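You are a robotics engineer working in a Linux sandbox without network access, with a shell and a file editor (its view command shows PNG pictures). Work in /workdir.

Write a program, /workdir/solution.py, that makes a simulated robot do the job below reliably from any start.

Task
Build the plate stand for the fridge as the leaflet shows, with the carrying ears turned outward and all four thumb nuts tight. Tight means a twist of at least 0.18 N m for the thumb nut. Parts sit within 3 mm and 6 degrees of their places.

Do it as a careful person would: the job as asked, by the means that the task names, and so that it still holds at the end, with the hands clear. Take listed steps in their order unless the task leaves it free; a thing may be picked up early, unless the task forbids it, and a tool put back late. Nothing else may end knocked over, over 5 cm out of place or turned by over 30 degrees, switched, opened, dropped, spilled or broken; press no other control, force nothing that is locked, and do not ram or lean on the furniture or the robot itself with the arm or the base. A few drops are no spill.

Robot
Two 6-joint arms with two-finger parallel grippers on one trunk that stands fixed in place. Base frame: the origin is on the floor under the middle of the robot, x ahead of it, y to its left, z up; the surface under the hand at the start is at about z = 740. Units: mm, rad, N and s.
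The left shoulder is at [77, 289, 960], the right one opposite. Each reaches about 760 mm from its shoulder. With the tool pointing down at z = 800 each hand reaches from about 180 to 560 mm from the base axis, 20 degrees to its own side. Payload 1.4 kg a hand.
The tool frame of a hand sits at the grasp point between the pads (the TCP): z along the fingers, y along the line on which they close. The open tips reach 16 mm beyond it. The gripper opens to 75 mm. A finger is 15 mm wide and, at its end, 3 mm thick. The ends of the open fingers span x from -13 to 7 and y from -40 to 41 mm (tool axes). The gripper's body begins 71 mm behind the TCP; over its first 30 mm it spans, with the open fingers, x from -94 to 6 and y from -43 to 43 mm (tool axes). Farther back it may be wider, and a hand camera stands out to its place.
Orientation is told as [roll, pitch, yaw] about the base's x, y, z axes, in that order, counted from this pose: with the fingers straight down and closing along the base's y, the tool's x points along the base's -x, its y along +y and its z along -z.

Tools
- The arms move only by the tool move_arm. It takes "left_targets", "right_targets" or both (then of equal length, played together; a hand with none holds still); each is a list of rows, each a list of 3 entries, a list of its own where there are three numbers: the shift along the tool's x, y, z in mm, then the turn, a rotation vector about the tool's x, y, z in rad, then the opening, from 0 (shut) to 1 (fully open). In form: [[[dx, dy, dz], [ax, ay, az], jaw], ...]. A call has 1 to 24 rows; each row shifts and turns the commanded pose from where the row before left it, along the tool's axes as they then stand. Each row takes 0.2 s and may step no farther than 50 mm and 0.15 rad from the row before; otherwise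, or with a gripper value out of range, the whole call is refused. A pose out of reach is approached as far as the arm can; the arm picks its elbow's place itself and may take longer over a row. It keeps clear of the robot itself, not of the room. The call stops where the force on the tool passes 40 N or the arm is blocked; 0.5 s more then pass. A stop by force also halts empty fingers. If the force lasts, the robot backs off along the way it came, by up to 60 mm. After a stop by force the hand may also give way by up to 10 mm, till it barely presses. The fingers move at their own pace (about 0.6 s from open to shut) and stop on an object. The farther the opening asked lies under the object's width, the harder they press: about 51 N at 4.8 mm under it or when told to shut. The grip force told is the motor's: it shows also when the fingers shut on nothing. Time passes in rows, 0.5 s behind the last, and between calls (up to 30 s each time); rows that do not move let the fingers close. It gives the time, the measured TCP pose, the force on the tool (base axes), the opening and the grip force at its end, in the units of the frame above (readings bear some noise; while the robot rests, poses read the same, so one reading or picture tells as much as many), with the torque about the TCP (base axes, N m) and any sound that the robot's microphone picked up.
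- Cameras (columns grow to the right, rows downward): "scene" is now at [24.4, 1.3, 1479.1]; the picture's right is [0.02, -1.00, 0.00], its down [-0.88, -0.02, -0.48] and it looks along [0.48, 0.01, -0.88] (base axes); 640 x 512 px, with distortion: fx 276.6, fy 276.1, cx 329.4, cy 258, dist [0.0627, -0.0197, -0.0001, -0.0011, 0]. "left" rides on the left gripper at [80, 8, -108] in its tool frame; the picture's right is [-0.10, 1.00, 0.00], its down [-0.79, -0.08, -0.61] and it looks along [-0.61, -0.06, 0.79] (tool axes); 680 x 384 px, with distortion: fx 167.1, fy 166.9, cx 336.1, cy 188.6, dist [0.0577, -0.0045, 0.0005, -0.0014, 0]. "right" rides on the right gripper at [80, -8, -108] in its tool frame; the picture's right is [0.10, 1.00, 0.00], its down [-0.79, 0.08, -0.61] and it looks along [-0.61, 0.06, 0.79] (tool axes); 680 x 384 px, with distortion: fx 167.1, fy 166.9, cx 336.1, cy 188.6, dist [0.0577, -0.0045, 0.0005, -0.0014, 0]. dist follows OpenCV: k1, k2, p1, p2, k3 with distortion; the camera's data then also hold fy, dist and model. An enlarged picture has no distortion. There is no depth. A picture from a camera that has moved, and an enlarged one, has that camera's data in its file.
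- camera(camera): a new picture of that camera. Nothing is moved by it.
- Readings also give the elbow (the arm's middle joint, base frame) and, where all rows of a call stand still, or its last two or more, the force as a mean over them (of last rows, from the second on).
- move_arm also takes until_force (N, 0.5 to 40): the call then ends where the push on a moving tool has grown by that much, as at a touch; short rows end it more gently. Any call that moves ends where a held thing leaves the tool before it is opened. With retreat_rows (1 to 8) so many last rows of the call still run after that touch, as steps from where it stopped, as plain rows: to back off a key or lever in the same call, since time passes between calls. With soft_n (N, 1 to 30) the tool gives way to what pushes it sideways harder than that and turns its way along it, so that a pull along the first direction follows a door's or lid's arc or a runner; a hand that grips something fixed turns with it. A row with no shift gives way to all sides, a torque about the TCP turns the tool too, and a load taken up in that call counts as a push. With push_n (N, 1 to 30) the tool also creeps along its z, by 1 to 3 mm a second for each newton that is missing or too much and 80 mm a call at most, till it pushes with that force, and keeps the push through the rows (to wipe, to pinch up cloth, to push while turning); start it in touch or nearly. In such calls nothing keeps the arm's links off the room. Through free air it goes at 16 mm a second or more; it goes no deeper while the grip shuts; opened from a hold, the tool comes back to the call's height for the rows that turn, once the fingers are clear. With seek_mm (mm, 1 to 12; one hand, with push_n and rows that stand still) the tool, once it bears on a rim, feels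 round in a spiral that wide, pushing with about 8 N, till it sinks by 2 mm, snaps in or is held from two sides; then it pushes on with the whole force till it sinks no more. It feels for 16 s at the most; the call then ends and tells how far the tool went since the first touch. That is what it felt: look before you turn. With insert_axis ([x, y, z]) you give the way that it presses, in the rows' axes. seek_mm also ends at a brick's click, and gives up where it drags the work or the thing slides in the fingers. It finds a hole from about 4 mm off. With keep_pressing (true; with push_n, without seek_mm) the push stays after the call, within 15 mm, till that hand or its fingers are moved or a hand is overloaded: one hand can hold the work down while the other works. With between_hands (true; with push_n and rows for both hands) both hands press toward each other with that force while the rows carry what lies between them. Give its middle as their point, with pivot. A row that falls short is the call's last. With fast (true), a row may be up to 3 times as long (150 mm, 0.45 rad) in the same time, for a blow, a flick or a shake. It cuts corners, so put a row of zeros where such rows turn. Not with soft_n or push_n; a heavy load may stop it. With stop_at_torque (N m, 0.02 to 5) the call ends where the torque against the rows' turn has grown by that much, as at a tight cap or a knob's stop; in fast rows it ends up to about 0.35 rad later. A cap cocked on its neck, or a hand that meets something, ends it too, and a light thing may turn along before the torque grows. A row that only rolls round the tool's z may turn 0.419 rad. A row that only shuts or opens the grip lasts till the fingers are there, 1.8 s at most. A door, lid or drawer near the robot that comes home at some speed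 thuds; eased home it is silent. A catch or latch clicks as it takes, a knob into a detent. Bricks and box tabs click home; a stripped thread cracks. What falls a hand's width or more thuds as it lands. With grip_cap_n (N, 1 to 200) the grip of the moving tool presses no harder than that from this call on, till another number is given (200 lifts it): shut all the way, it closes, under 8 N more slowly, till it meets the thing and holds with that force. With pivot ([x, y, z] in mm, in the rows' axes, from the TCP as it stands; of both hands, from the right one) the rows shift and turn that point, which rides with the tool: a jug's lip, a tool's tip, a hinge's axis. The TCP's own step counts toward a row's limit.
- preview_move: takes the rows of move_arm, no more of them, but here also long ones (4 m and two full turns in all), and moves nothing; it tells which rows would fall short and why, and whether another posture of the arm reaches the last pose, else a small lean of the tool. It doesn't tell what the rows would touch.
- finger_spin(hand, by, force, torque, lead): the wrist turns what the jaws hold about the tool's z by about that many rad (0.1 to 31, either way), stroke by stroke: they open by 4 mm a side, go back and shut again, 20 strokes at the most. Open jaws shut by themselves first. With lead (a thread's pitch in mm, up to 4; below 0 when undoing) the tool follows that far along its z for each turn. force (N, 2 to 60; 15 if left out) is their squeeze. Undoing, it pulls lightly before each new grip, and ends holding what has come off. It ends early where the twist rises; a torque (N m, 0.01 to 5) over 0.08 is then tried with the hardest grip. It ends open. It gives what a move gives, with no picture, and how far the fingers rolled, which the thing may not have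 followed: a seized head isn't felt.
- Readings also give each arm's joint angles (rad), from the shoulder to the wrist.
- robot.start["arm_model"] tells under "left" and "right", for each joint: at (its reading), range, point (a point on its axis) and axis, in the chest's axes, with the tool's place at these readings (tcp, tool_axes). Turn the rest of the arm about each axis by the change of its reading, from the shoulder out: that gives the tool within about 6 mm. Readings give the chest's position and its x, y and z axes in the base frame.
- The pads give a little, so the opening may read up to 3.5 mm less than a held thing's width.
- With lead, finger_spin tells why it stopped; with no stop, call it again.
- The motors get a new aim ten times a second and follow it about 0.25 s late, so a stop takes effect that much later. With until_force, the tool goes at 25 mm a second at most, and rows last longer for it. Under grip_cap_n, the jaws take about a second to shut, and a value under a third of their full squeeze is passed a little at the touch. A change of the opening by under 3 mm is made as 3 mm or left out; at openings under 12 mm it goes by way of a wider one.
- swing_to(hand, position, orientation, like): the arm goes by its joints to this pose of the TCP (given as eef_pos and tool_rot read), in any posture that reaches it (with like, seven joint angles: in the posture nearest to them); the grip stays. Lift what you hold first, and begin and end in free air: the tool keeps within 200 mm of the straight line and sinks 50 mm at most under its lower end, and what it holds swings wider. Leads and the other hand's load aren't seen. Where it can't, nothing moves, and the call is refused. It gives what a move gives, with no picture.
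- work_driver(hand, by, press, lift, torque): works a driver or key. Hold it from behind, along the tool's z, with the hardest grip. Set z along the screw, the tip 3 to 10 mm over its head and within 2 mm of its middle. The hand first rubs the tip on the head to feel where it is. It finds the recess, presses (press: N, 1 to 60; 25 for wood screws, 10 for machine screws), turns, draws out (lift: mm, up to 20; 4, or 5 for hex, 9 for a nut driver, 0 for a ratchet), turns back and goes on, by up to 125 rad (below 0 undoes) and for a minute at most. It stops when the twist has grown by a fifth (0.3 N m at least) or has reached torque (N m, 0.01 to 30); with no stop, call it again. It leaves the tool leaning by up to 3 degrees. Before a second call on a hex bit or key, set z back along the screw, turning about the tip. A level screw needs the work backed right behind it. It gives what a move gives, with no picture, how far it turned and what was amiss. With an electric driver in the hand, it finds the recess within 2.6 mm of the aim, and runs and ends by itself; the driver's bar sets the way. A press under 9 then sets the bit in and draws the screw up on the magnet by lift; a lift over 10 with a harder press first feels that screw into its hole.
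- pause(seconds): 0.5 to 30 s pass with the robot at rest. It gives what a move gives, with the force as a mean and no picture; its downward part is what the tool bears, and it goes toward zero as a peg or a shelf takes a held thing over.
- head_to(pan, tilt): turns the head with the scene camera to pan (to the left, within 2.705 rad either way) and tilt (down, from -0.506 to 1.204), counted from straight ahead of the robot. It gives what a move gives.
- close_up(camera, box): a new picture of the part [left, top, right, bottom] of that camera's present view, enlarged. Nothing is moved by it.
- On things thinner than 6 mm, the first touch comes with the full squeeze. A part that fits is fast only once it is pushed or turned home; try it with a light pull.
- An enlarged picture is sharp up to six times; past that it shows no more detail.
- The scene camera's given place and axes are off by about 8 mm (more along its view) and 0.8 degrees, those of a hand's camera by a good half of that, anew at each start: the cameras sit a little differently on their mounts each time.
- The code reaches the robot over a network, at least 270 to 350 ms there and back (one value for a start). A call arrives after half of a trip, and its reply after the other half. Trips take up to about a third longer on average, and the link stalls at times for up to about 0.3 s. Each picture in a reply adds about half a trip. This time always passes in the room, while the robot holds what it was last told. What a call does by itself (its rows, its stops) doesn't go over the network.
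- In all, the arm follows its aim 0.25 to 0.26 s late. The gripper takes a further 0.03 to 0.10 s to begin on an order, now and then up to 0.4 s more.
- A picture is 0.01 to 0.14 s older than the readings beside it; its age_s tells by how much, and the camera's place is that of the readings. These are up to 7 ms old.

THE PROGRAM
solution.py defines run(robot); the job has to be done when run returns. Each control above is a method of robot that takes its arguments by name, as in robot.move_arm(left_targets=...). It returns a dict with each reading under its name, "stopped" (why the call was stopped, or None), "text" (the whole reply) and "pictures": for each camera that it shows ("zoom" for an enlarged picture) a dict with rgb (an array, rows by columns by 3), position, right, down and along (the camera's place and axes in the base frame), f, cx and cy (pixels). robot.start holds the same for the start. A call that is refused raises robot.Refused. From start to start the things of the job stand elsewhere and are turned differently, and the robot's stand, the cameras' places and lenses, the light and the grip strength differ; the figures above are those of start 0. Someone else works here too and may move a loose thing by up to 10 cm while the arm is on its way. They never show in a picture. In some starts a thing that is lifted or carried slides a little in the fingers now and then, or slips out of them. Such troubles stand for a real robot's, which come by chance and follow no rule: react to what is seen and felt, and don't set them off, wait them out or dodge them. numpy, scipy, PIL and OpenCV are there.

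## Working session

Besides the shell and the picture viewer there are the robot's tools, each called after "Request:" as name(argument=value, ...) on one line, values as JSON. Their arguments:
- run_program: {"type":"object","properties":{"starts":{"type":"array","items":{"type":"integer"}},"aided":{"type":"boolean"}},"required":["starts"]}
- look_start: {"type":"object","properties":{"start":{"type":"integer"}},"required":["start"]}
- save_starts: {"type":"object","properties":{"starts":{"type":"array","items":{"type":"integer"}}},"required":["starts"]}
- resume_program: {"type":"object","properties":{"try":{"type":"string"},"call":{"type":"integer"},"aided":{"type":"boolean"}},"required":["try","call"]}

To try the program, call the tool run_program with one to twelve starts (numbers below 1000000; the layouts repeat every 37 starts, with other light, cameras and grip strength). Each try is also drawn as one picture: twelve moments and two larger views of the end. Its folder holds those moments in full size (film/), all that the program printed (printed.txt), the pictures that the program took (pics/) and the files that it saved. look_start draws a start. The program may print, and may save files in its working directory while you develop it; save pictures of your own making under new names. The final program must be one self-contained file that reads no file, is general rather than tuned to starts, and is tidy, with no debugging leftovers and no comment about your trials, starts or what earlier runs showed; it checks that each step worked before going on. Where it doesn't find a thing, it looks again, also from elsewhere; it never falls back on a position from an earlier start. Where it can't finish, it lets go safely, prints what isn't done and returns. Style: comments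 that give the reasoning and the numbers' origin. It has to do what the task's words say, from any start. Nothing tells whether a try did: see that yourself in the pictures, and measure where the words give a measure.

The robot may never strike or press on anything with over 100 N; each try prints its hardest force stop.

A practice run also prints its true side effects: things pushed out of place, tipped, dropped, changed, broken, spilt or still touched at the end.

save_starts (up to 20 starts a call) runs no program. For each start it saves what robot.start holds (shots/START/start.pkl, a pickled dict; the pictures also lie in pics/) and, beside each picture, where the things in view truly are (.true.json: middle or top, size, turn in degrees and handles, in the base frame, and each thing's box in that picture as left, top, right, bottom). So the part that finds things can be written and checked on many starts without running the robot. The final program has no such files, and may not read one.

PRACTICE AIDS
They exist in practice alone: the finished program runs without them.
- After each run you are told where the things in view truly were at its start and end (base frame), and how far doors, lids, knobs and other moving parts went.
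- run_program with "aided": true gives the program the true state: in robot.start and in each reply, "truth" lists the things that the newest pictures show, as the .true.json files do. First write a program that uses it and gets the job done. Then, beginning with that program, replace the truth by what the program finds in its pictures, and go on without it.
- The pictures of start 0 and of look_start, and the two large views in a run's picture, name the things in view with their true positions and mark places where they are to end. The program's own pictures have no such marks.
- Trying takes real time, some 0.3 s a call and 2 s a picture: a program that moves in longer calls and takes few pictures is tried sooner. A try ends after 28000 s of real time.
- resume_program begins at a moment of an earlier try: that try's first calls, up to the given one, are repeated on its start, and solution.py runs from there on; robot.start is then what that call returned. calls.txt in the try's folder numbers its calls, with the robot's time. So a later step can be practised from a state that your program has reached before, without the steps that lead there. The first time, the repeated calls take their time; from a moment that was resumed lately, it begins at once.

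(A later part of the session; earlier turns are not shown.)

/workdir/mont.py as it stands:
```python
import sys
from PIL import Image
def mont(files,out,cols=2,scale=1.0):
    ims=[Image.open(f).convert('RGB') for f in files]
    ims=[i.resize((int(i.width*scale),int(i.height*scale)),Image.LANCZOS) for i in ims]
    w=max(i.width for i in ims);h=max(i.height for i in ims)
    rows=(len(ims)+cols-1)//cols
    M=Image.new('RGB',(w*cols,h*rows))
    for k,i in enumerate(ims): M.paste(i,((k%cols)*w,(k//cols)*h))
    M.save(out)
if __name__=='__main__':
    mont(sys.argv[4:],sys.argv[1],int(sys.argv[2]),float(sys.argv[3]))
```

```bash
cd /workdir; grep -n "" runs/024_start22/log.txt | awk -F'[][ ]' '$2>=355' | cut -d: -f2- | sed -E 's/ +/ /g' | cut -c1-170 | grep -v "straight" | head -60; echo; awk -F'[][ ]' '$2>=355 && $2<=425' runs/024_start23/log.txt | sed -E 's/ +/ /g' | cut -c1-170 | grep -v straight | head -60; ls runs/024_start22/ov | tail -5; ls runs/024_start23/ov | grep -E "bad|^039"
```

```text
[355 t902] hold left 23.0 good 0.85 n 429 vs grip [ 1.35 0.33 2.99 2.16 -1.02 -2.99] 
[356 t902] stand left [0.68 0.76 0.76] local [ 0.2 -0.29 0.31 0.03 0.02 0.04] 
[356 t902] holes off [ 0.29 -0.47 0.29 -0.41] z [179.53 180.25] tilt 0.3 
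[356 t902] LOWER
[357 t909] feel 1.2 off [-1.21 -2.36 0.55 -2.09 -2.3 -1.12] F [3.1 0.6 0.5]
[358 t911] LET_GO
[361 t915] stand left [0.72 0.65 0.66] local [-0.18 0.12 0.13 -0.02 0.04 -0.02] 
[362 t915] SEATED bar good 0.72 n 500 [-1.29 -0.09 0.26 0.29 0.35 -0.15] 
[362 t915] STATE saved; cpu 204
[362 t915] PICK left ear [206.72 510.47 763.03]
[364 t929] travel left [199.16 513.11 834.83] off [-1.93 -1.85 0.17]
[365 t929] part ear [204.19 513.72 759.06] moved [-2.52 3.25 -3.97] tilt 15 0.75 
[366 t933] travel left [185.23 510.95 828.72] off [ 0.9 -0.8 2.04]
[367 t933] part ear [204.65 513.22 760.65] moved [ 0.45 -0.5 1.59] tilt 15 0.73 
[372 t943] hold left 43.0 good 0.74 n 507 vs grip [1.96 0.11 0.82 0.42 0.3 0.13] 
[372 t943] picked pitch 1
[372 t943] SEAT
[373 t950] travel left [300.29 253.03 968.18] off [ 1.68 -1.62 1.7 ]
[374 t950] hold left 43.0 good 0.73 n 508 vs grip [1.84 0.24 0.94 1.08 0.3 0.13] 
[375 t950] stand left [0.69 0.92 0.91] local [ 0.38 0.89 -0.74 0. -0.02 -0.16] 
[375 t950] holes off [-1.91 -2.41 -2.35 -2.41] z [216.68 216.29] tilt 0.4 
[377 t955] stand left [0.69 0.94 0.94] local [ 0.54 0.05 -0.41 0.03 0.01 0.09] 
[377 t955] holes off [-1.55 -0.76 -0.99 -0.76] z [199.29 198.45] tilt 0.6 
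[378 t961] feel 1.2 off [ 1.76 -0.33 -0.22 1.76 -0.39 -0.66] F [2.7 0.4 0.6]
[380 t963] hold left 43.0 good 0.67 n 507 vs grip [1.76 0.25 1.13 1.04 0.32 0.05] 
[381 t963] stand left [0.68 0.87 0.84] local [ 0.22 0.62 -0.14 0.15 -0.04 0.05] 
[381 t963] holes off [0.32 0.09 0.47 0.09] z [179.09 179.2 ] tilt 0.3 
[381 t963] LOWER
[382 t970] feel 1.2 off [ 0.94 0.14 2.99 0.92 -0.15 2.49] F [ 0.7 -0.2 2.9]
[383 t972] LET_GO
[386 t976] stand left [0.68 0.86 0.84] local [ 0.02 2.31 0.28 0.25 -0.08 -0.03] 
[387 t976] SEATED ear good 0.69 n 424 [-1.1 0.81 -0.39 0.14 0.02 -0.02] 
[387 t976] STATE saved; cpu 217
[387 t976] PICK left ear [243.25 334.42 761.49]
[389 t992] travel left [240.95 326.78 831.13] off [-2.54 -1.23 -1.68]
[390 t992] part ear [243.39 335.13 761.98] moved [0.13 0.71 0.5 ] tilt 2 0.74 
[395 t1002] hold left 43.0 good 0.76 n 467 vs grip [ 0.92 -0.31 -2.59 -0.04 0.24 -0.41] 
[395 t1002] picked pitch 15
[395 t1002] SEAT
[397 t1025] travel left [280.16 -7.01 970.95] off [ 0.92 -1.53 -0.3 ]
[398 t1025] hold left 42.8 good 0.82 n 468 vs grip [ 1.03 -0.51 -2.69 -0.75 -0.02 -0.05] 
[399 t1025] stand left [0.16 0.91 0.79] local [-0.58 -0.29 0.05 -0.01 0.01 0.04] 
[399 t1025] holes off [-0.8 -0.69 -0.59 -0.69] z [213.45 212.7 ] tilt 1.2 
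[401 t1051] Traceback (most recent call last):
TypeError: unsupported operand type(s) for *: 'float' and 'NoneType'
[401 t1051] END cpu 285 160 pics

[356 t845] hold left 43.2 good 0.73 n 473 vs grip [ 0.52 -0.16 -0.99 -1.05 0.11 -0.04] 
[356 t845] picked pitch 1
[356 t845] SEAT
[358 t857] travel left [332.77 130.78 969.99] off [-1.37 -0.33 -0.77]
[359 t857] hold left 43.2 good 0.77 n 501 vs grip [ 0.81 -0.29 -1.5 -1.94 -0.07 -0.26] 
[360 t857] stand left [0.67 0.92 0.87] local [ 1.77 1.06 -0.88 0.08 -0. 0.08] 
[360 t857] holes off [-4.4 -0.85 -3.53 -0.85] z [213.57 213.69] tilt 0.7 
[362 t862] stand left [0.67 0.94 0.91] local [ 0.58 -0.09 -0.1 -0.01 -0.04 0.02] 
[362 t862] holes off [2.04 0.33 1.63 0.33] z [195.58 196.22] tilt 0.4 
[363 t868] feel 1.2 off [ 0.22 -0.25 -0.57 0.2 -0.65 -0.48] F [ 2.5 -1.1 0.3]
[365 t869] hold left 43.2 good 0.73 n 502 vs grip [ 0.62 -0.12 -1.3 -1.97 0.22 -0.45] 
[366 t869] stand left [0.67 0.85 0.83] local [-0.1 0.64 -0.12 0.07 -0.08 -0.05] 
[366 t869] holes off [ 0.91 -0.38 0.91 -0.38] z [178.56 177.71] tilt 0.7 
[366 t869] LOWER
[367 t876] feel 1.2 off [ 0.22 -0.42 2.66 0.2 -0.69 2.35] F [ 1.5 -1.6 2.2]
[368 t878] LET_GO
[371 t882] stand left [0.65 0.76 0.77] local [ 0.39 1.66 -0.08 0.13 -0.07 -0.06] 
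[372 t882] SEATED ear good 0.65 n 387 [-0.37 -0.41 -0.82 0.14 -0.27 0.17] 
[372 t882] STATE saved; cpu 193
[372 t882] PICK left ear [200.13 187.6 760.68]
[373 t896] travel left [219.71 211.57 831.6 ] off [1.14 0.31 0.12]
[374 t896] part ear [199.25 188.22 757.42] moved [-0.88 0.61 -3.26] tilt 9 0.80 
[379 t905] hold left 43.7 good 0.70 n 332 vs grip [-0.01 -0.12 -2.1 -0.26 -0.74 -0.37] 
[379 t905] picked pitch 19
[379 t905] PUT_DOWN
[380 t910] travel left [328.63 283.33 789.42] off [ 0.73 -0.36 0.79]
[381 t910] hold left 43.7 good 0.65 n 349 vs grip [-0.5 -0.2 -1.78 0.23 -0.06 -0.06] 
[383 t915] LET_GO
[385 t919] STATE saved; cpu 203
[385 t919] PICK left ear [315. 291.34 755.75]
[386 t923] travel left [311.34 293.45 826.95] off [-0.4 0.48 0.12]
[387 t923] part ear [320.02 290.97 755.76] moved [ 5.02 -0.37 0.01] tilt 0 0.76 
[392 t933] hold left 43.2 good 0.80 n 563 vs grip [-1.22 -0.06 -2.78 0.67 -0.11 -0.86] 
[392 t933] picked pitch 28
[392 t933] SEAT
[393 t941] travel left [ 307.58 -127.49 970.97] off [-2.16 -1.41 1.54]
[394 t941] hold left 43.0 good 0.75 n 581 vs grip [-1.62 0.08 -1.97 0.86 -0.51 -0.76] 
[395 t941] stand left [0.12 0.79 0.71] local [-1.41 -1.17 -0.32 0.06 0.07 0.03] 
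[395 t941] holes off [0.38 5.41 0.17 5.42] z [215.72 214.92] tilt 0.5 
[396 t964] TEXT STRAYED left [ -5.4 -26.89 34.39 -26.49 12.87 -8.34] [1.09 0.77 0.86 1.21 1.97 0.99] time: 963.8 | left_eef_pos: [317.2, -130.2, 955.6] | left_contact_for
[399 t966] TROUBLE in see_stand the base isn't where it was [0.17 0.15 0.16 0.13 0.26 0.15]
[399 t966] RECOVER
[401 t996] travel left [ 330. 400. 1170.] off [-0.1 0.19 0.06]
[404 t996] survey [322.48 1.17] 86 [('th', 321, -189, 755, 2, 0.98), ('th', 367, -235, 755, 1, 0.83), ('th', 363, -315, 755, 2, 0.81), ('th', 183, -157, 750, 27, 0.75)]
[404 t996] PUT_DOWN
[405 t1009] travel left [430.08 303.72 789.45] off [1.65 1.86 1.2 ]
[406 t1009] hold left 43.0 good 0.73 n 582 vs grip [-2.07 -0.15 -1.8 0.04 -1.38 -0.26] 
[408 t1014] LET_GO
[410 t1018] STATE saved; cpu 259
[410 t1018] PICK left ear [430. 300. 755.75]
[411 t1021] travel left [430. 334.74 819.34] off [ 0.41 -1.6 -2.57]
[412 t1021] part ear [430.38 298.91 756.13] moved [ 0.38 -1.09 0.38] tilt 0 0.92 
[417 t1030] hold left 42.7 good 0.72 n 571 vs grip [-1. -0.36 -2.89 -0.64 -1.04 0.04] 
[417 t1030] picked pitch 29
[417 t1030] SEAT
[419 t1040] travel left [ 307.63 -128.43 970.97] off [ 0.07 -0.81 -0.32]
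[420 t1040] hold left 42.7 good 0.75 n 578 vs grip [-0.73 -0.11 -2.81 -0.18 -0.1 -0.36] 
[421 t1040] TROUBLE in see_stand the base isn't where it was [0.33 0.15 0.16 0.14 0.25 0.12]
[421 t1040] RECOVER
[422 t1069] travel left [ 330. 400. 1170.] off [-0.89 -0.24 -2.34]
0387_seated.jpg
0390_part.jpg
0395_hold.jpg
0398_hold.jpg
0399_stand.jpg
0392_hold.jpg
0394_hold.jpg
0395_stand.jpg
0399_bad_see_stand.jpg
0421_bad_see_stand.jpg
0445_bad_see_stand.jpg
0467_bad_see_stand.jpg
0490_bad_see_stand.jpg
0516_bad_see_stand.jpg
```

```bash
cd /workdir; cat p/30_vision.py p/50_calibration.py
```

```text
# ------------------------------------------------------------------------------------ vision

def log_colours(rgb):
    """Per pixel: log red/green, log green/blue, log brightness. Light only shifts these."""
    L = np.log(cv2.GaussianBlur(rgb.astype(np.float32), (0, 0), 1.0) + 4)
    return np.dstack([L[..., 0] - L[..., 1], L[..., 1] - L[..., 2], L.mean(2)])


def table_colour(rgb):
    """The colour of the table, the largest orange thing in view; it serves as white balance."""
    F = log_colours(rgb)
    return np.median(F[(F[..., 0] > 0.12) & (F[..., 1] > 0.18)], axis=0)


def ramp(value, zero, one):
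    return np.clip((value - zero) / (one - zero), 0, 1).astype(np.float32)


def frame_of(picture):
    u, _, v = np.linalg.svd(np.column_stack([picture[k] for k in ("right", "down", "along")]))
    T = shift(*picture["position"])
    T[:3, :3] = u @ v
    return T


def mosaic(tiles):
    """One picture from enlarged ones of the same camera, all of the same scale, left to right."""
    corners = np.round([(tiles[0]["cx"] - t["cx"], tiles[0]["cy"] - t["cy"]) for t in tiles])
    whole = dict(tiles[0], rgb=np.zeros((len(tiles[0]["rgb"]), int(corners[-1, 0]) + tiles[-1]["rgb"].shape[1], 3), np.uint8))
    for tile, (x, _) in zip(tiles, corners):
        k = whole["f"] / tile["f"]
        M = np.array([[k, 0, whole["cx"] - k * tile["cx"]], [0, k, whole["cy"] - k * tile["cy"]]])
        moved = cv2.warpAffine(tile["rgb"], M, whole["rgb"].shape[1::-1], flags=cv2.INTER_CUBIC, borderMode=cv2.BORDER_REPLICATE)
        whole["rgb"][:, int(x) + 8 * (x > 0):] = moved[:, int(x) + 8 * (x > 0):]
    return whole


class Fit:
    """A fitted pose X, the share of its outline that lies on edges, and what the picture says
    about it: `info` is the inverse covariance of a small twist of `frame`."""

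    def __init__(self, X, pixels=np.empty((0, 2)), on_edge=np.empty(0), info=None, frame=None):
        self.X, self.pixels, self.on_edge, self.info, self.frame = X, pixels, on_edge, info, frame
        self.count, self.good, self.colour = len(pixels), on_edge.sum() / max(len(pixels), 1), 0.0

    @property
    def explained(self):
        """The length of outline on edges less that off them, in cells of 8 pixels, so that no edge counts twice."""
        on, off = (len(np.unique(self.pixels[which] // 8, axis=0)) for which in (self.on_edge > 0.3, self.on_edge <= 0.3))
        return on - off


class View:
    """An undistorted picture with the camera's pose, and all that is measured in it."""

    # Brightness and two colour differences: pine on the table differs in colour only.
    MIX = np.array([[0.33, 0.34, 0.33], [1.6, -1.6, 0], [0.6, 0.6, -1.2]], np.float32)

    def __init__(self, picture, camera, white, screens=()):
        self.rgb, self.camera, self.screens = picture["rgb"], camera, list(screens)
        self.f, self.c = picture["f"], np.array([picture["cx"], picture["cy"]])
        self.size = np.array(self.rgb.shape[1::-1])
        # The root evens out edge strength between light and dark things.
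        soft = cv2.GaussianBlur(self.rgb.astype(np.float32), (0, 0), 0.8)
        self.image = 20 * np.sqrt(soft + 8) @ self.MIX.T
        self.slopes = [cv2.Sobel(self.image, -1, d, 1 - d, scale=1 / 8) for d in (1, 0)]
        self.noise = max(1.0, np.median(norm(np.dstack(self.slopes)[::4, ::4], axis=2)))
        self.free = np.ones(self.rgb.shape[:2], np.float32)
        for body, X in self.screens:
            self.free[self.silhouette(body, X, 2)] = 0
        self.colours = self.classify(white)
        self.strength = None

    def classify(self, white):
        """How much each pixel looks like each material (0 to 1). The limits lie half way
        between the materials' measured colours, counted from that of the table."""
        red, yellow, light = np.moveaxis(log_colours(self.rgb) - white, 2, 0)
        wood = ramp(red, -0.14, -0.08) * ramp(yellow, -0.18, -0.10) * ramp(red, 0.2, 0.12)
        if wood.mean() > 0.05:
            light = light - np.clip(np.median(light[wood > 0.5]), -0.3, 0.3)
        # The light falls off across the table by as much as white differs from the mats.
        plain = wood * ramp(yellow, 0.10, 0.03) * self.free
        total, weight = (cv2.GaussianBlur(cv2.resize(m, None, fx=1 / 8, fy=1 / 8, interpolation=cv2.INTER_AREA), (0, 0), 12)
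                         for m in (plain * light, plain))
        lighting = cv2.resize(total / (weight + 0.03), light.shape[::-1])
        green = ramp(red, -0.40, -0.52)
        grey = ramp(yellow, -0.12, -0.20) * (1 - green)
        # Steel is only 0.1 warmer than the mats, so it is counted from the coldest large grey thing in view.
        warmth = cv2.GaussianBlur(red + yellow, (0, 0), 1.5)
        cold = warmth[(grey * self.free > 0.9) & (light < 0) & (light > -1.3)]
        mat = np.clip(np.percentile(cold, 25), -0.7, -0.55) if len(cold) > 0.03 * grey.size else -0.62
        maps = dict(wood=wood, green=green, grey=grey, pine=wood * ramp(yellow, 0.03, 0.10),
                    steel=grey * ramp(warmth - mat, 0.035, 0.065),
                    white=grey * ramp(light - lighting, -0.14, 0.12), black=ramp(light, -0.7, -1.0) * (1 - green))
        return {name: m * self.free for name, m in maps.items()}

    def move(self, change):
        """Takes the camera, and the hand that it rides on, to be elsewhere."""
        self.camera, self.screens = change @ self.camera, [(body, change @ X) for body, X in self.screens]

    def pixels(self, points):
        local = put(inv(self.camera), points)
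        return self.c + self.f * local[..., :2] / np.maximum(local[..., 2:], 1.0)

    def ground(self, pixels, height):
        """Where the rays through the pixels meet the level plane at that height."""
        rays = np.insert((np.asarray(pixels) - self.c) / self.f, 2, 1, axis=-1) @ self.camera[:3, :3].T
        return self.camera[:3, 3] + rays * (height - self.camera[2, 3]) / np.minimum(rays[..., 2:], -1e-3)

    def scale(self, point):
        """Pixels per mm at a point."""
        return self.f / max(put(inv(self.camera), point)[2], 20.0)

    def inside(self, pixels, rim=4):
        return ((pixels >= rim) & (pixels < self.size - 1 - rim)).all(-1)

    def read(self, image, pixels):
        u = np.clip(np.round(pixels), 0, self.size - 1).astype(int)
        return image[u[..., 1], u[..., 0]]

    def silhouette(self, body, X, grow=0):
        mask = np.zeros(self.rgb.shape[:2], np.uint8)
        for solid in body:
            u = np.clip(self.pixels(put(X, solid.corners)), -5000, 5000)
            if body is RING.body:
                for rim in np.split(u, 2):
                    cv2.polylines(mask, [np.int32(rim)], True, 1, 1 + int(16 * self.scale(X[:3, 3])))
            else:
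                cv2.fillConvexPoly(mask, cv2.convexHull(np.int32(np.round(u))), 1)
        return cv2.dilate(mask, np.ones((2 * grow + 1,) * 2)) > 0

    def hidden(self, points, things, grow):
        return hidden(self.camera[:3, 3], points, things, grow)

    def overlapping(self, things, point, radius):
        """The things that come within `radius` mm of the line of sight to a point."""
        eye = self.camera[:3, 3]
        return [(body, X) for body, X in things
                if any((norm(np.cross(put(X, s.corners.mean(0)) - eye, unit(point - eye)))
                        < radius + norm(np.ptp(s.corners, axis=0)) / 2) for s in body)]

    def outline(self, things, others=(), gap=5):
        """Visible edge points of things [(body, pose)], `gap` pixels apart: where they are, their
        pixels, and the edge's normals in the picture."""
        points, tangents = [], []
        for body, X in things:
            eye = put(inv(X), self.camera[:3, 3])
            step = gap / self.scale(put(X, body[0].corners.mean(0)))
            P, T = map(np.vstack, zip(*[e for solid in body for e in solid.edges(eye, step)]))
            points.append(put(X, P))
            tangents.append(T @ X[:3, :3].T)
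        P, T = np.vstack(points), np.vstack(tangents)
        keep = self.inside(self.pixels(P))
        P, T = P[keep], T[keep]
        keep = ~self.hidden(P, things, -0.15) & ~self.hidden(P, [*self.screens, *others], 0.8)
        P, T = P[keep], T[keep]
        u = self.pixels(P)
        t = self.pixels(P + 0.01 * T) - u
        return P, u, t[:, ::-1] * [1, -1] / (norm(t, axis=1, keepdims=True) + 1e-12)

    def seek(self, u, n, width):
        """The offset along each normal to the likeliest edge, and a weight for it."""
        steps = np.arange(-width - 2, width + 3)
        profile = 0
        for aside in (-2, 0, 2):
            grid = np.float32(u[:, None] + steps[:, None] * n[:, None] + aside * (n[:, ::-1] * [1, -1])[:, None])
            profile = profile + cv2.remap(self.image, grid, None, cv2.INTER_LINEAR, borderMode=cv2.BORDER_REPLICATE)
        slope = norm(profile[:, 2:] - profile[:, :-2], axis=2) / 6
        mid, steps = slope[:, 1:-1], steps[2:-2]
        peak = (mid >= slope[:, :-2]) & (mid > slope[:, 2:])
        j = (np.sqrt(mid) * peak * np.exp(-0.5 * (steps / (0.8 * width)) ** 2)).argmax(1)
        i = np.arange(len(u))
        a, b, c = slope[i, j], slope[i, j + 1], slope[i, j + 2]
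        offset = steps[j] + peak[i, j] * 0.5 * (a - c) / np.minimum(a - 2 * b + c, -1e-6)
        return offset, peak[i, j] * ramp(b / self.noise, 0.7, 3)

    def fit(self, parts, X, sigma, prior=None, axes=np.eye(4), others=(), widths=(6, 4, 3, 2, 2)):
        """Moves X till the outline of the rigid group `parts` [(body, pose in X)] lies on edges.

        `sigma` is how far it is expected from `prior`: three shifts and three turns along `axes`.
        """
        prior = X if prior is None else prior
        frame = axes.copy()
        frame[:3, 3] = put(prior @ parts[0][1], parts[0][0][0].corners.mean(0))
        stiff = np.diag(1 / np.square(sigma))
        for width in widths:
            P, u, n = self.outline([(body, X @ Y) for body, Y in parts], others)
            if len(P) < 12:
                return Fit(X)
            offset, weight = self.seek(u, n, width)
            Q = put(inv(self.camera), P)
            pull = self.f / Q[:, 2:] * np.column_stack([n, -(n * Q[:, :2] / Q[:, 2:]).sum(1)])
            pull = pull @ self.camera[:3, :3].T @ frame[:3, :3]
            J = np.hstack([pull, np.cross(put(inv(frame), P), pull)])
            gone, x = untwist(inv(frame) @ X @ inv(prior) @ frame), np.zeros(6)
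            for noise in np.array([0.6, 0.45, 0.3]) * width:
                w = weight / (1 + ((offset - J @ x) / noise) ** 2) ** 2 / max(noise, 1) ** 2
                info = J.T @ (J * w[:, None])
                x = np.linalg.solve(info + stiff, J.T @ (w * offset) - stiff @ gone)
            X = frame @ twist(x) @ inv(frame) @ X
        near = max(0.8, 0.3 * self.scale(frame[:3, 3]))  # bevels move an edge by some 0.3 mm
        return Fit(X, u, (abs(offset - J @ x) < near) * ramp(weight, 0.15, 0.55), info, frame)

    def paint(self, things, others=()):
        """Pixels that the things' spots fall on, by colour."""
        solids = [([solid], X) for body, X in things for solid in body]
        out = {}
        for i, ((solid,), X) in enumerate(solids):
            if solid.colour:
                P = put(X, solid.spots[::1 + len(solid.spots) // 40])
                rest = [s for j, s in enumerate(solids) if j != i and s[0][0].colour != solid.colour]
                u = self.pixels(P[~self.hidden(P, [*rest, *self.screens, *others], 1.5)])
                out.setdefault(solid.colour, []).extend(u[self.inside(u)])
        return {colour: np.array(u) for colour, u in out.items() if u}

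    def coloured(self, things, others=()):
        """The share of the things' area that has the right colour, by the worst of their colours."""
        shares = [self.read(self.colours[c], u).mean() for c, u in self.paint(things, others).items() if len(u) > 2]
        return min(shares, default=0.0)

    def slide(self, things, reach, seed=None):
        """The shift in pixels, up to `reach`, at which outline and colours match best, and how well.

        With a seed, only shifts count at which the things cover that pixel.
        """
        if self.strength is None:
            gx, gy = (cv2.GaussianBlur(g, (0, 0), 0.8) for g in self.slopes)
            M = np.array([norm(gx * np.cos(a) + gy * np.sin(a), axis=2) for a in around(16)[:8]])
            M = np.sqrt(np.minimum(M / 10, 1)) * self.free
            self.strength = [cv2.GaussianBlur(np.float32(m), (0, 0), 1.0) for m in (M - 0.7 * M.mean(0)).clip(0) * 2]

        def mean_crop(images, pixels):
            total = np.zeros((2 * reach + 1,) * 2, np.float32)
            for image, (x, y) in zip(images, (np.round(pixels).astype(int) - reach).tolist()):
                crop = image[max(y, 0):y + 2 * reach + 1, max(x, 0):x + 2 * reach + 1]
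                total[max(-y, 0):max(-y, 0) + crop.shape[0], max(-x, 0):max(-x, 0) + crop.shape[1]] += crop
            return total / len(pixels)

        _, u, n = self.outline(things, gap=7)
        if len(u) < 12:
            return 0.0, np.zeros(2)
        bins = np.round(np.arctan2(n[:, 1], n[:, 0]) * 8 / np.pi).astype(int) % 8
        score = mean_crop([self.strength[k] for k in bins], u)
        if seed is not None:
            score += cv2.fillConvexPoly(np.zeros_like(score), cv2.convexHull(np.int32(np.round(seed - u)) + reach), 1) - 1
        paint = self.paint(things)
        for colour, u in paint.items():
            score += 0.5 / len(paint) * mean_crop(itertools.repeat(self.colours[colour]), u)
        y, x = np.unravel_index(score.argmax(), score.shape)
        return score[y, x], np.array([x, y]) - reach

    def match(self, kind, guesses, reach, sigma, others=(), extra=(), seed=None):
        """The best fit of a resting part, from guesses that may be `reach` mm off sideways."""
        parts = [(kind.body, np.eye(4)), *extra]
        others = self.overlapping(others, kind.centre(guesses[0]), kind.size + reach)
        tried = []
        for X in guesses:
            centre = kind.centre(X)
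            score, step = self.slide([(body, X @ Y) for body, Y in parts], int(min(reach * self.scale(centre), 150)), seed)
            tried.append((score, shift(*(self.ground(self.pixels(centre) + step, centre[2]) - centre)) @ X))
        # The larger the thing, the farther its ends lie off when its middle is right.
        widths = [w for w in (12, 10, 8, 6) if w < 0.13 * kind.size * self.scale(centre)] + [4, 3, 2, 2]
        fits = [self.fit(parts, X, sigma, others=others, widths=widths) for _, X in sorted(tried, key=lambda t: -t[0])[:4]]
        for fit in fits:
            fit.colour = self.coloured([(body, fit.X @ Y) for body, Y in parts], others)
        return max(fits, key=lambda fit: fit.good + 0.5 * fit.colour)


# ------------------------------------------------------------------------------- calibration

class Calibration:
    """A Kalman filter for what the readings get wrong, and for where the stand is.

    The world is the frame in which the table is level at TABLE. Each picture of the stand ties
    one camera to it; the fingertips tie a hand's camera to its tool.
    """

    ARM = {"left": 0, "right": 18}  # each has 6 numbers for its foot, its joints and its camera's mount
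    SCENE, STAND = slice(36, 42), slice(42, 45)
    # Spreads: as given for the cameras; the wrist's last joints are off by the most, 2 to 6 degrees.
    SPREAD = 2 * ([4] * 3 + [0.003] * 3 + [0.012, 0.012, 0.012, 0.03, 0.05, 0.05] + [4] * 3 + [0.008] * 3) \
        + [8] * 3 + [0.014] * 3 + [0] * 3
    PLAY = 0.002  # of a joint, unseen by its motor (rad)

    def __init__(self, mounts, head):
        self.mounts, self.head = mounts, head
        self.x, self.P = np.zeros(45), np.diag(np.square(self.SPREAD))

    def part(self, side, k, x=None):
        start = self.ARM[side] + 6 * k
        return (self.x if x is None else x)[start:start + 6]

    def foot(self, side, x=None):
        shoulder = shift(60, 300 * SIDES[side], 960)
        return shoulder @ twist(self.part(side, 0, x)) @ inv(shoulder)

    def tool(self, side, q, x=None):
        return self.foot(side, x) @ forward(SIDES[side], q + self.part(side, 1, x))

    def camera(self, name, q=None, x=None):
        if name == "scene":
            return self.head @ twist((self.x if x is None else x)[self.SCENE])
        return self.tool(name, q, x) @ self.mounts[name] @ twist(self.part(name, 2, x))

    def stand(self, x=None):
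        x, y, yaw = (self.x if x is None else x)[self.STAND]
        return shift(x, y, TABLE) @ turn(2, yaw)

    def move_stand(self, X, mm=200.0):
        """The stand is now thought to be at X, give or take so many mm."""
        self.x[self.STAND] = X[0, 3], X[1, 3], yaw_of(X)
        self.P[self.STAND, self.STAND] += np.diag(np.square([mm, mm, mm / 130]))

    def update(self, residual, noise, side=None):
        """Moves the estimate so that residual(x) gets small, unless that is unlikely (over 6 sigma)."""
        x = self.x
        for _ in range(2):
            r = residual(x)
            J = np.column_stack([(residual(x + 1e-5 * e) - r) / 1e-5 for e in np.eye(len(x))])
            joints = self.part(side, 1, J.T).T * self.PLAY if side else np.zeros((len(r), 1))
            S = J @ self.P @ J.T + noise + joints @ joints.T
            gain, miss = self.P @ J.T @ np.linalg.inv(S), r + J @ (self.x - x)
            x = self.x - gain @ miss
        if miss @ np.linalg.solve(S, miss) > 36:
            return False
        self.x, self.P = x, self.P - gain @ S @ gain.T
        return True

    def saw_stand(self, name, q, camera, fit):
        """Takes in a fit of the stand that was made with the camera thought to be at `camera`."""
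        def residual(x):
            return untwist(inv(fit.frame) @ camera @ inv(self.camera(name, q, x)) @ self.stand(x) @ inv(fit.X) @ fit.frame)

        # Neighbouring edge points share their errors, so a fit is worth about a fifth of what it claims.
        noise = np.linalg.inv(0.2 * fit.info + np.diag([1e-4] * 3 + [1] * 3)) + np.diag(np.square([0.3] * 3 + [0.001] * 3))
        if name == "scene":
            return self.update(residual, noise)
        start = self.ARM[name] + 6
        self.P[start:start + 6, start:start + 6] += np.eye(6) * 0.0005 ** 2  # the errors drift with the posture
        return self.update(residual, noise, name)

    def saw_fingertips(self, side, pictures, opening):
        """Finds the two open fingertips in pictures of the same box. They are dark in all of them."""
        view = View(pictures[0], self.mounts[side] @ twist(self.part(side, 2)), np.zeros(3))
        light = cv2.GaussianBlur(np.max([p["rgb"].mean(2) / p["rgb"].mean() for p in pictures], axis=0), (0, 0), 0.7)
        grid = np.dstack(np.meshgrid(*map(np.arange, view.size)))
        for y in (1, -1):
            tip = np.array([5.2, y * (opening / 2 + 1), 14.7])  # the rounded corner that the camera sees
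            apex, root = view.pixels([tip, (-6, y * (opening / 2 + 4), -20)])
            window = norm(grid - apex, axis=2) < 12 * view.scale(tip)
            dark = window & (light < np.mean(np.percentile(light[window], [8, 70])))
            _, labels, stats, _ = cv2.connectedComponentsWithStats(np.uint8(dark))
            finger = grid[labels == 1 + stats[1:, 4].argmax()]
            ahead = finger @ unit(apex - root)
            seen = (finger[ahead > ahead.max() - 1.5].mean(0) + unit(apex - root) - view.c) / view.f

            def residual(x):
                local = put(inv(self.mounts[side] @ twist(self.part(side, 2, x))), tip)
                return local[:2] / local[2] - seen

            self.update(residual, np.eye(2) * 0.003 ** 2)


def find_stand_again(view, seated, X, others=()):
    """The stand near pose X, where either the camera is turned from where it is read, or the stand has been shifted."""
    group = [(STAND.body, np.eye(4)), *seated]
    eye, middle = view.camera, put(X, (0, 0, BOARD_TOP))

    def refined(start, widths, sigma=(30, 30, 20, 0.06, 0.06, 0.1)):
        return view.fit(group, start, sigma, others=others, widths=(*widths, 6, 4, 3, 2, 2))

    def with_camera_turned(roll):
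        rolled = eye @ turn(2, roll) @ inv(eye)
        score, step = view.slide([(body, rolled @ X @ Y) for body, Y in group], int(min(0.16 * view.f, 150)))
        was, now = (unit(np.r_[view.pixels(put(rolled, middle)) + s - view.c, view.f]) for s in (0, step))
        return score, eye @ twist(np.r_[0, 0, 0, np.cross(was, now)]) @ inv(eye) @ rolled @ X

    fit = refined(X, (10,), (8, 8, 8, 0.03, 0.03, 0.03))
    if fit.good < SEEN:
        starts = [start for _, start in sorted(map(with_camera_turned, np.arange(-0.12, 0.13, 0.03)), key=lambda t: -t[0])[:3]]
        starts.append(view.match(STAND, [X @ turn(2, yaw) for yaw in (0, 0.05, -0.05, 0.1, -0.1)], 60, LEVEL, others, seated).X)
        fit = max([fit] + [refined(start, widths) for start in starts for widths in ((8,), (16, 12, 10, 8))], key=lambda f: f.good)
    if fit.good < SEEN:
        # If the camera is shifted and turned at once, the board may fit while the rods' tops lie far off.
        tilts = [turn(2, a) @ turn(0, 0.08) @ turn(2, -a) for a in around(8)]
        fit = max([fit] + [refined(start @ tilt, (10, 8)) for start in (fit.X, starts[0], starts[-1]) for tilt in tilts], key=lambda f: f.good)
    return fit
```

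```bash
cd /workdir; export OMP_NUM_THREADS=1; python3 mont.py tmp/m.png 3 0.6 runs/024_start23/ov/0395_stand.jpg runs/024_start23/ov/0399_bad_see_stand.jpg runs/024_start23/ov/0421_bad_see_stand.jpg runs/024_start22/ov/0399_stand.jpg $(ls runs/024_start22/pics/*zoom.png | tail -1) runs/024_start23/ov/0394_hold.jpg; cat p/60_arms.py
```

```text
# -------------------------------------------------------------------------------------- arms

FULL = 75.0  # the gripper's widest opening


class Trouble(Exception):
    """A step didn't work. The job looks at the table again and goes on from what it sees."""


# A picture that shows too little can also make a fit fail in its arithmetic.
SETBACKS = (Trouble, ValueError, IndexError, cv2.error)


def read_pose(state, side):
    T = shift(*state[side + "_eef_pos"])
    T[:3, :3] = Rotation.from_euler("xyz", state[side + "_tool_rot"]).as_matrix() @ DOWN[:3, :3]
    return T


def eased(count):
    """Shares of a way for rows that start and end gently."""
    steps = np.r_[0.5, np.ones(max(0, int(np.ceil(count - 1.2)))), 0.5, 0.2]
    return np.cumsum(steps) / steps.sum()


class Arm:
    """One arm. Its postures are true joint angles: the readings plus the calibration's offsets.

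    Friction lets a joint follow only when its command leads by some 10 mrad, and its weight makes
    it sag. So each command is set ahead by both, as learnt from where moves end. Since the joints
    stick and slip, the tool still ends about a millimetre off.
    """

    FRICTION = np.array([0.0055, 0.012, 0.012, 0.012, 0.010, 0.010])
    FINE = np.array([0.0005, 0.0005, 0.0005, 0.001, 0.001, 0.001])  # 0.2 mm at the tool

    def __init__(self, rig, side):
        self.rig, self.side, self.sign = rig, side, SIDES[side]
        self.friction, self.sag, self.way = self.FRICTION.copy(), np.zeros(6), np.ones(6)
        self.aim, self.in_step = self.read, False  # the command, and whether it is exactly known
        self.jaw = FULL
        self.part = self.grip = self.hold = None  # what it holds, by which Grip, and the tool's pose in it
        self.way_out = None  # where the tool has to go, straight, before it is free to travel

    @property
    def read(self):
        # The pose is told more finely than the joints.
        q = np.delete(self.rig.state[self.side + "_joint angles"], 2)
        fine = inverse(self.sign, read_pose(self.rig.state, self.side))
        return fine if (abs(fine - q) < 0.005).all() else q

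    @property
    def offsets(self):
        return self.rig.cal.part(self.side, 1)

    @property
    def q(self):
        return self.read + self.offsets

    @property
    def pose(self):
        return self.rig.cal.tool(self.side, self.read)

    @property
    def opening(self):
        return self.rig.state[self.side + "_opening"]

    @property
    def torque(self):
        """About the vertical, as it resists a clockwise turn (N m)."""
        return self.rig.state[self.side + "_wrist_torque"][2]

    @property
    def load(self):
        """What it holds, as balls in the tool's frame."""
        return None if self.part is None else balls(self.part.kind.body, inv(self.hold))

    def solve(self, T):
        return inverse(self.sign, inv(self.rig.cal.foot(self.side)) @ T)

    def slack(self, q):
        return slack(q - self.offsets)

    def frames(self, q):
        foot = self.rig.cal.foot(self.side)
        return [foot @ frame for frame in links(self.sign, q)]

    def line(self, T, step=15.0):
        """Postures that take the tool straight to T, at most `step` mm a row."""
        here = self.pose
        way = untwist(inv(here) @ T)
        path = self.solve(np.array([here @ twist(s * way) for s in eased(max(norm(way[:3]), 200 * norm(way[3:])) / step)]))
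        if np.isnan(path).any():
            raise Trouble(f"the {self.side} hand's way is out of reach")
        return path

    def sweep(self, postures):
        """Rows through the postures by the joints, at most 40 mm or 0.13 rad each."""
        path = []
        for a, b in zip([self.q, *postures], postures):
            T = forward(self.sign, a + np.linspace(0, 1, 9)[:, None] * (b - a))
            steps = np.array([untwist(step) for step in inv(T[:-1]) @ T[1:]])
            count = 8 * max(norm(steps[:, :3], axis=1).max() / 40, norm(steps[:, 3:], axis=1).max() / 0.13)
            path.extend(a + eased(count)[:, None] * (b - a))

    def commands(self, path):
        """Commands for a path, each joint ahead by its lag; and which joints end it in a good slide."""
        out, at, run = [self.aim], self.read, np.zeros(6)
        for q in path - self.offsets:
            moving = abs(q - at) > self.FINE
            way = np.where(moving, np.sign(q - at), self.way)
            run = run * (way == self.way) + moving * abs(q - at)
            at, self.way = np.where(moving, q, at), way
            out.append(np.where(moving, q + self.sag + way * self.friction, out[-1]).clip(LOW, HIGH))
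        return np.array(out), run > 0.01

    def has_strayed(self):
        """In free air, whether it lies farther from its command than friction allows."""
        return (abs(self.aim - self.read - self.sag) > self.friction + 0.018).any()

    def learn(self, sliding):
        surprise = sliding * np.clip(self.aim - self.read - self.sag - self.way * self.friction, -0.008, 0.008)
        self.sag += 0.35 * surprise
        self.friction += 0.08 * self.way * surprise


class Rig:
    """The robot: its arms, its cameras and their calibration."""

    def __init__(self, robot):
        self.robot, self.state = robot, dict(robot.start)
        self.lenses = robot.start["pictures"]
        self.cal = Calibration({side: inv(read_pose(self.state, side)) @ frame_of(self.lenses[side]) for side in SIDES}, None)
        self.whites = {name: table_colour(picture["rgb"]) for name, picture in self.lenses.items()}
        self.arms = [Arm(self, side) for side in SIDES]

    def other(self, arm):
        return self.arms[arm is self.arms[0]]

    def call(self, tool, **arguments):
        try:
            reply = getattr(self.robot, tool)(**arguments)
        except self.robot.Refused as refusal:
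            raise Trouble(f"a call was refused: {refusal}") from refusal
        self.state.update(reply)
        return reply

    def get_in_step(self, arm):
        """Rows count from the last command. Where that isn't known, one absolute move sets it."""
        if not arm.in_step:
            aim = arm.read + arm.sag
            T = forward(arm.sign, aim)
            # If it is refused, the learnt lags make up for the difference till the next try.
            with contextlib.suppress(Trouble):
                self.call("swing_to", hand=arm.side, position=T[:3, 3].tolist(), like=np.insert(aim, 2, 0).tolist(),
                          orientation=Rotation.from_matrix((T @ DOWN)[:3, :3]).as_euler("xyz").tolist())
                arm.aim, arm.in_step = aim, True

    def send(self, commands, jaws=None, **options):
        """Plays joint commands {arm: (n, 6)}, the present one first, as rows of move_arm.

        `jaws` are the openings on the way to each further command, if they change.
        """
        # Long steps are cut up, alike for both arms, to keep under 50 mm and 0.15 rad a row (if fast, 3 times that).
        pieces, stride = 1, 3 if options.get("fast") else 1
        for arm, c in commands.items():
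            T = forward(arm.sign, c)
            steps = np.array([untwist(step) for step in inv(T[:-1]) @ T[1:]])
            pieces = np.maximum(pieces, np.maximum(norm(steps[:, :3], axis=1) / 47, norm(steps[:, 3:], axis=1) / 0.145) / stride)
        marks = np.r_[0, np.concatenate([i + np.arange(1, n + 1) / n for i, n in enumerate(np.ceil(pieces))])]
        commands = {arm: np.column_stack([np.interp(marks, range(len(c)), j) for j in c.T]) for arm, c in commands.items()}
        for first in range(0, len(marks) - 1, 24):
            for arm, c in commands.items():
                T = forward(arm.sign, c[first:first + 25])
                options[arm.side + "_targets"] = rows = []
                for x, mark in zip(map(untwist, inv(T[:-1]) @ T[1:]), marks[first:]):
                    if jaws is not None:
                        arm.jaw = float(jaws[min(int(mark), len(jaws) - 1)])
                    rows.append([x[:3].tolist(), x[3:].tolist(), arm.jaw / FULL])
            stopped = self.call("move_arm", **options)["stopped"]
            for arm, c in commands.items():
                arm.aim, arm.in_step = (arm.read, False) if stopped else (c[first:first + 25][-1], arm.in_step)
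            if stopped:
                raise Trouble(f"a move was stopped: {stopped}")

    def follow(self, paths, free=False, **options):
        """Moves arms along paths {arm: postures} of equal length; `free` says that they end in free air."""
        plans = {arm: arm.commands(path) for arm, path in paths.items()}
        self.send({arm: np.vstack([c, c[-1]]) for arm, (c, _) in plans.items()}, **options)
        for arm, (_, sliding) in plans.items():
            if free and arm.has_strayed():
                # The robot has changed a row, to keep clear of itself; the next rows would count from elsewhere.
                arm.in_step = False
                self.get_in_step(arm)
                self.follow({arm: arm.sweep(paths[arm][-1:])})
            else:
                arm.learn(sliding & free)

    def set_jaws(self, openings, squeeze=200):
        for arm, opening in openings.items():
            arm.jaw = float(np.clip(opening, 0, FULL))
        self.send({arm: np.array([arm.aim] * 2) for arm in openings}, grip_cap_n=squeeze)

    def overview(self):
        """The table in three enlarged pictures of the head camera: x from 145 to 800, y to 700 either way."""
        lens = self.lenses["scene"]
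        tiles = []
        for middle in (-0.56, 0, 0.56):
            box = lens["f"] * np.array([middle - 0.42, -0.27, middle + 0.42, 0.402]) + [lens["cx"], lens["cy"]] * 2
            tiles.append(self.snap("scene", box))
        if self.cal.head is None:
            self.cal.head = frame_of(tiles[0])
        return mosaic(tiles)

    def scene_view(self, picture):
        hands = [thing for arm in self.arms for thing in hand_at(arm.pose, arm.opening)]
        return View(picture, self.cal.camera("scene"), self.whites["scene"], [MOUNT, *hands])

    def snap(self, camera, box):
        """An enlarged picture of a box, which is pushed inside the camera's view if need be."""
        size = np.array(self.lenses[camera]["rgb"].shape[1::-1])
        extent = np.minimum(np.subtract(box[2:], box[:2]), size)
        corner = np.clip(box[:2], 0, size - extent)
        return self.call("close_up", camera=camera, box=np.r_[corner, corner + extent].round(2).tolist())["pictures"]["zoom"]

    def hand_view(self, arm, picture):
        return View(picture, self.cal.camera(arm.side, arm.read), self.whites[arm.side], hand_at(arm.pose, arm.opening))

    def look(self, arm, points, narrowest=150):
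        """An enlarged view, from a hand's camera, of as many of the points as it can show."""
        lens = self.lenses[arm.side]
        size = np.array(lens["rgb"].shape[1::-1])
        local = put(inv(self.cal.camera(arm.side, arm.read)), points)
        flat = (local[:, :2] / np.maximum(local[:, 2:], 10)).clip(-1.05, 1.05)
        half = max(narrowest / 2, ((np.ptp(flat, axis=0) * lens["f"] / 2 + 8) * size[0] / size).max()) * size / size[0]
        middle = (flat.min(0) + flat.max(0)) / 2
        middle = middle * (1 + lens["dist"][0] * middle @ middle) * lens["f"] + [lens["cx"], lens["cy"]]
        return self.hand_view(arm, self.snap(arm.side, np.r_[middle - half, middle + half]))
```

View /workdir/tmp/m.png

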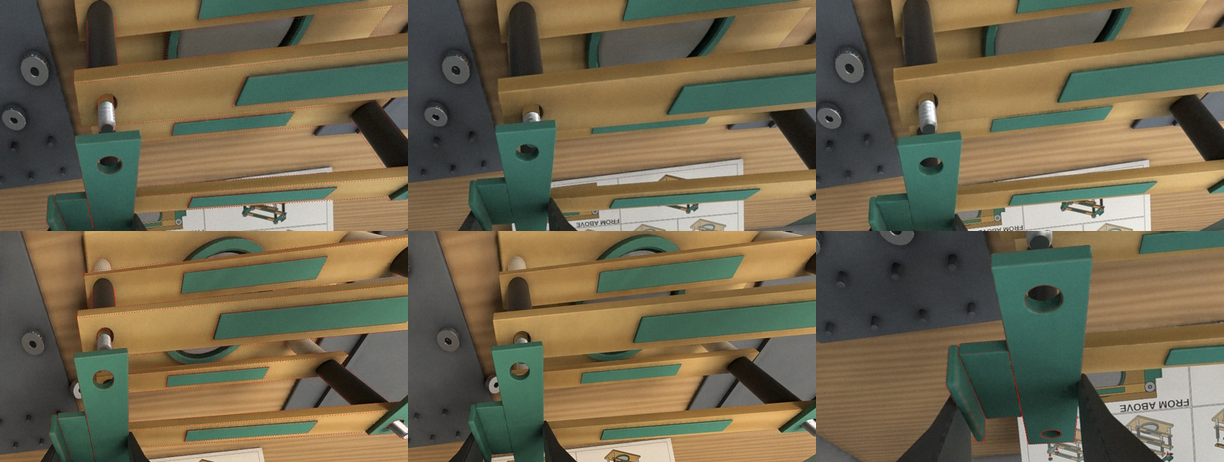

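```bash
cd /workdir; export OMP_NUM_THREADS=1; cat p/40_survey.py | sed -n 1,250p | grep -nE "^def |^class |^[A-Z, ]+ = " ; awk -F'[][ ]' '$2>=136 && $2<=185' runs/024_start21/log.txt | sed -E 's/ +/ /g' | cut -c1-200 | grep -vE "straight|hold|holes" | head -50; ls runs/024_start21/st
```

```text
3:MAT = 8.0  # thickness of the kit's mats, and again the height of the rails on them
4:CARD, LEAN = 330.0, 0.15  # the leaflet's height at most, and how much it leans back at least
5:LEVEL = (20, 20, 10, 0.03, 0.03, 0.1)  # how far off the stand may seem to a camera that is a little off
8:def lying(kind, height, rocking):
13:class Part:
30:def morph(layer, operation, rows, columns):
34:def blobs(layer, rows, columns, least):
40:class Chart:
87:def floor_under(chart, kind, X, stand):
98:def seed_map(view, colour, scale):
112:def merit(view, kind, fit):
129:SEEDS = (("green", 4, 0.5, ((RING, slice(None)), (BAR, slice(30)), (EAR, slice(36)), (EAR, slice(36, None)))),
134:SURE, SEEN, LIKELY, DOUBTFUL = 0.72, 0.62, 0.5, 0.38  # shares of an outline that lie on edges
137:def search(view, chart, stand, known, wanted):
185:def find_again(view, part, others, thorough):
202:def find_held(view, kind, tool, hold):
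220:def find_in_air(view, kind, X, others):
229:def find_stand(view, seated):
[137 t381] stand right [0.87 0.88 0.87] local [ 1.36 0.24 0.15 -0.02 -0.14 -0.01] 
[139 t385] stand right [0.84 0.85 0.86] local [ 1.16 -0.09 0.64 -0. -0.14 0.01] 
[140 t390] feel 1.2 off [-0.68 0.52 -0.54] F [ 1.4 -1.2 -0.9]
[143 t392] stand right [0.85 0.87 0.87] local [ 0.34 -0.69 0.39 0.01 -0.14 -0.02] 
[143 t392] LOWER
[144 t399] LET_GO
[147 t402] stand right [0.65 0.89 0.89] local [ 0.26 -0.53 1.1 0.02 -0.11 -0.01] 
[148 t402] SEATED NOT short sleeve good 0.13 n 259 [ -0.01 0.76 159.88 0.06 0.06 -0.01] 
[148 t402] TROUBLE in lower the short sleeve isn't in its place [1. 0.13]
[148 t402] RECOVER
[149 t409] travel right [ 330. -400. 1170.] off [-1.47 1.15 2.2 ]
[152 t409] survey [311.9 16.78] 98 [('sh', 565, -145, 769, 1, 0.91), ('sh', 625, -186, 749, 95, 0.43), ('ba', 432, 311, 761, 0, 0.99), ('ba', 378, 313, 761, 0, 0.98), ('ba', 561, 343, 746, 1, 0.8), ('
[152 t409] STATE saved; cpu 127
[152 t409] PICK right short sleeve [ 565.08 -145.93 769.1 ]
[154 t444] travel right [ 541.51 -122.71 849.44] off [-0.43 1.91 -0.12]
[155 t444] part short sleeve [ 564.93 -146.08 770.19] moved [-0.16 -0.15 1.1 ] tilt 1 0.96 
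[160 t453] picked pitch 25
[160 t453] SEAT
[162 t463] travel right [ 254.91 124.95 1005.63] off [ 0.08 0.68 -4.3 ]
[164 t463] stand right [0.8 0.82 0.81] local [ 0.39 -0.08 0.31 -0.02 -0.08 0.03] 
[166 t466] stand right [0.81 0.83 0.84] local [-0.44 -1.06 0.01 -0.02 -0.11 -0.04] 
[167 t472] feel 1.2 off [-1.33 0.66 -0.56] F [ 1.5 1.2 -0.5]
[170 t474] stand right [0.74 0.8 0.8 ] local [-0.33 -0.25 -0.22 0.01 -0.02 -0.02] 
[170 t474] LOWER
[171 t480] LET_GO
[174 t484] stand right [0.77 0.88 0.87] local [ 0.1 -0.25 0.52 0.02 -0.07 -0.01] 
[175 t484] SEATED NOT short sleeve good 0.08 n 277 [ -0.05 0.37 159.73 0.16 0.05 -0.01] 
[175 t484] TROUBLE in lower the short sleeve isn't in its place [0. 0.08]
[175 t484] RECOVER
[176 t491] travel right [ 330. -400. 1170.] off [-2.45 1.08 0.89]
[179 t491] survey [311.89 16.75] 98 [('sh', 625, -186, 749, 95, 0.41), ('ba', 378, 313, 761, 0, 0.98), ('ba', 431, 311, 762, 0, 0.98), ('ba', 561, 343, 746, 1, 0.8), ('ba', 421, 326, 761, 0, 0.42), ('
[179 t491] STATE saved; cpu 157
[180 t517] travel right [ 525.48 -210.37 896.16] off [-0.24 -0.24 0.74]
[181 t517] CLOSER [ 625.04 -186.11 749.48] []
[181 t517] STATE saved; cpu 157
[181 t517] HUNT
[182 t521] travel right [473.37 -9.26 842.15] off [1.93 0.68 0.17]
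[183 t521] CLOSER [460. 0. 740.] []
[183 t521] STATE saved; cpu 158
[183 t521] HUNT
[184 t525] travel right [ 470.7 -172.25 842.15] off [-1.05 -0.29 -2.82]
[185 t525] CLOSER [ 460. -160. 740.] []
[185 t525] STATE saved; cpu 159
[185 t525] HUNT
126.pkl
152.pkl
179.pkl
181.pkl
183.pkl
185.pkl
188.pkl
190.pkl
192.pkl
194.pkl
197.pkl
199.pkl
201.pkl
204.pkl
206.pkl
209.pkl
212.pkl
215.pkl
218.pkl
221.pkl
223.pkl
226.pkl
228.pkl
230.pkl
234.pkl
236.pkl
240.pkl
242.pkl
245.pkl
249.pkl
251.pkl
253.pkl
256.pkl
258.pkl
260.pkl
263.pkl
265.pkl
268.pkl
271.pkl
274.pkl
277.pkl
280.pkl
282.pkl
285.pkl
287.pkl
289.pkl
29.pkl
293.pkl
295.pkl
297.pkl
299.pkl
302.pkl
304.pkl
306.pkl
308.pkl
71.pkl
98.pkl
```

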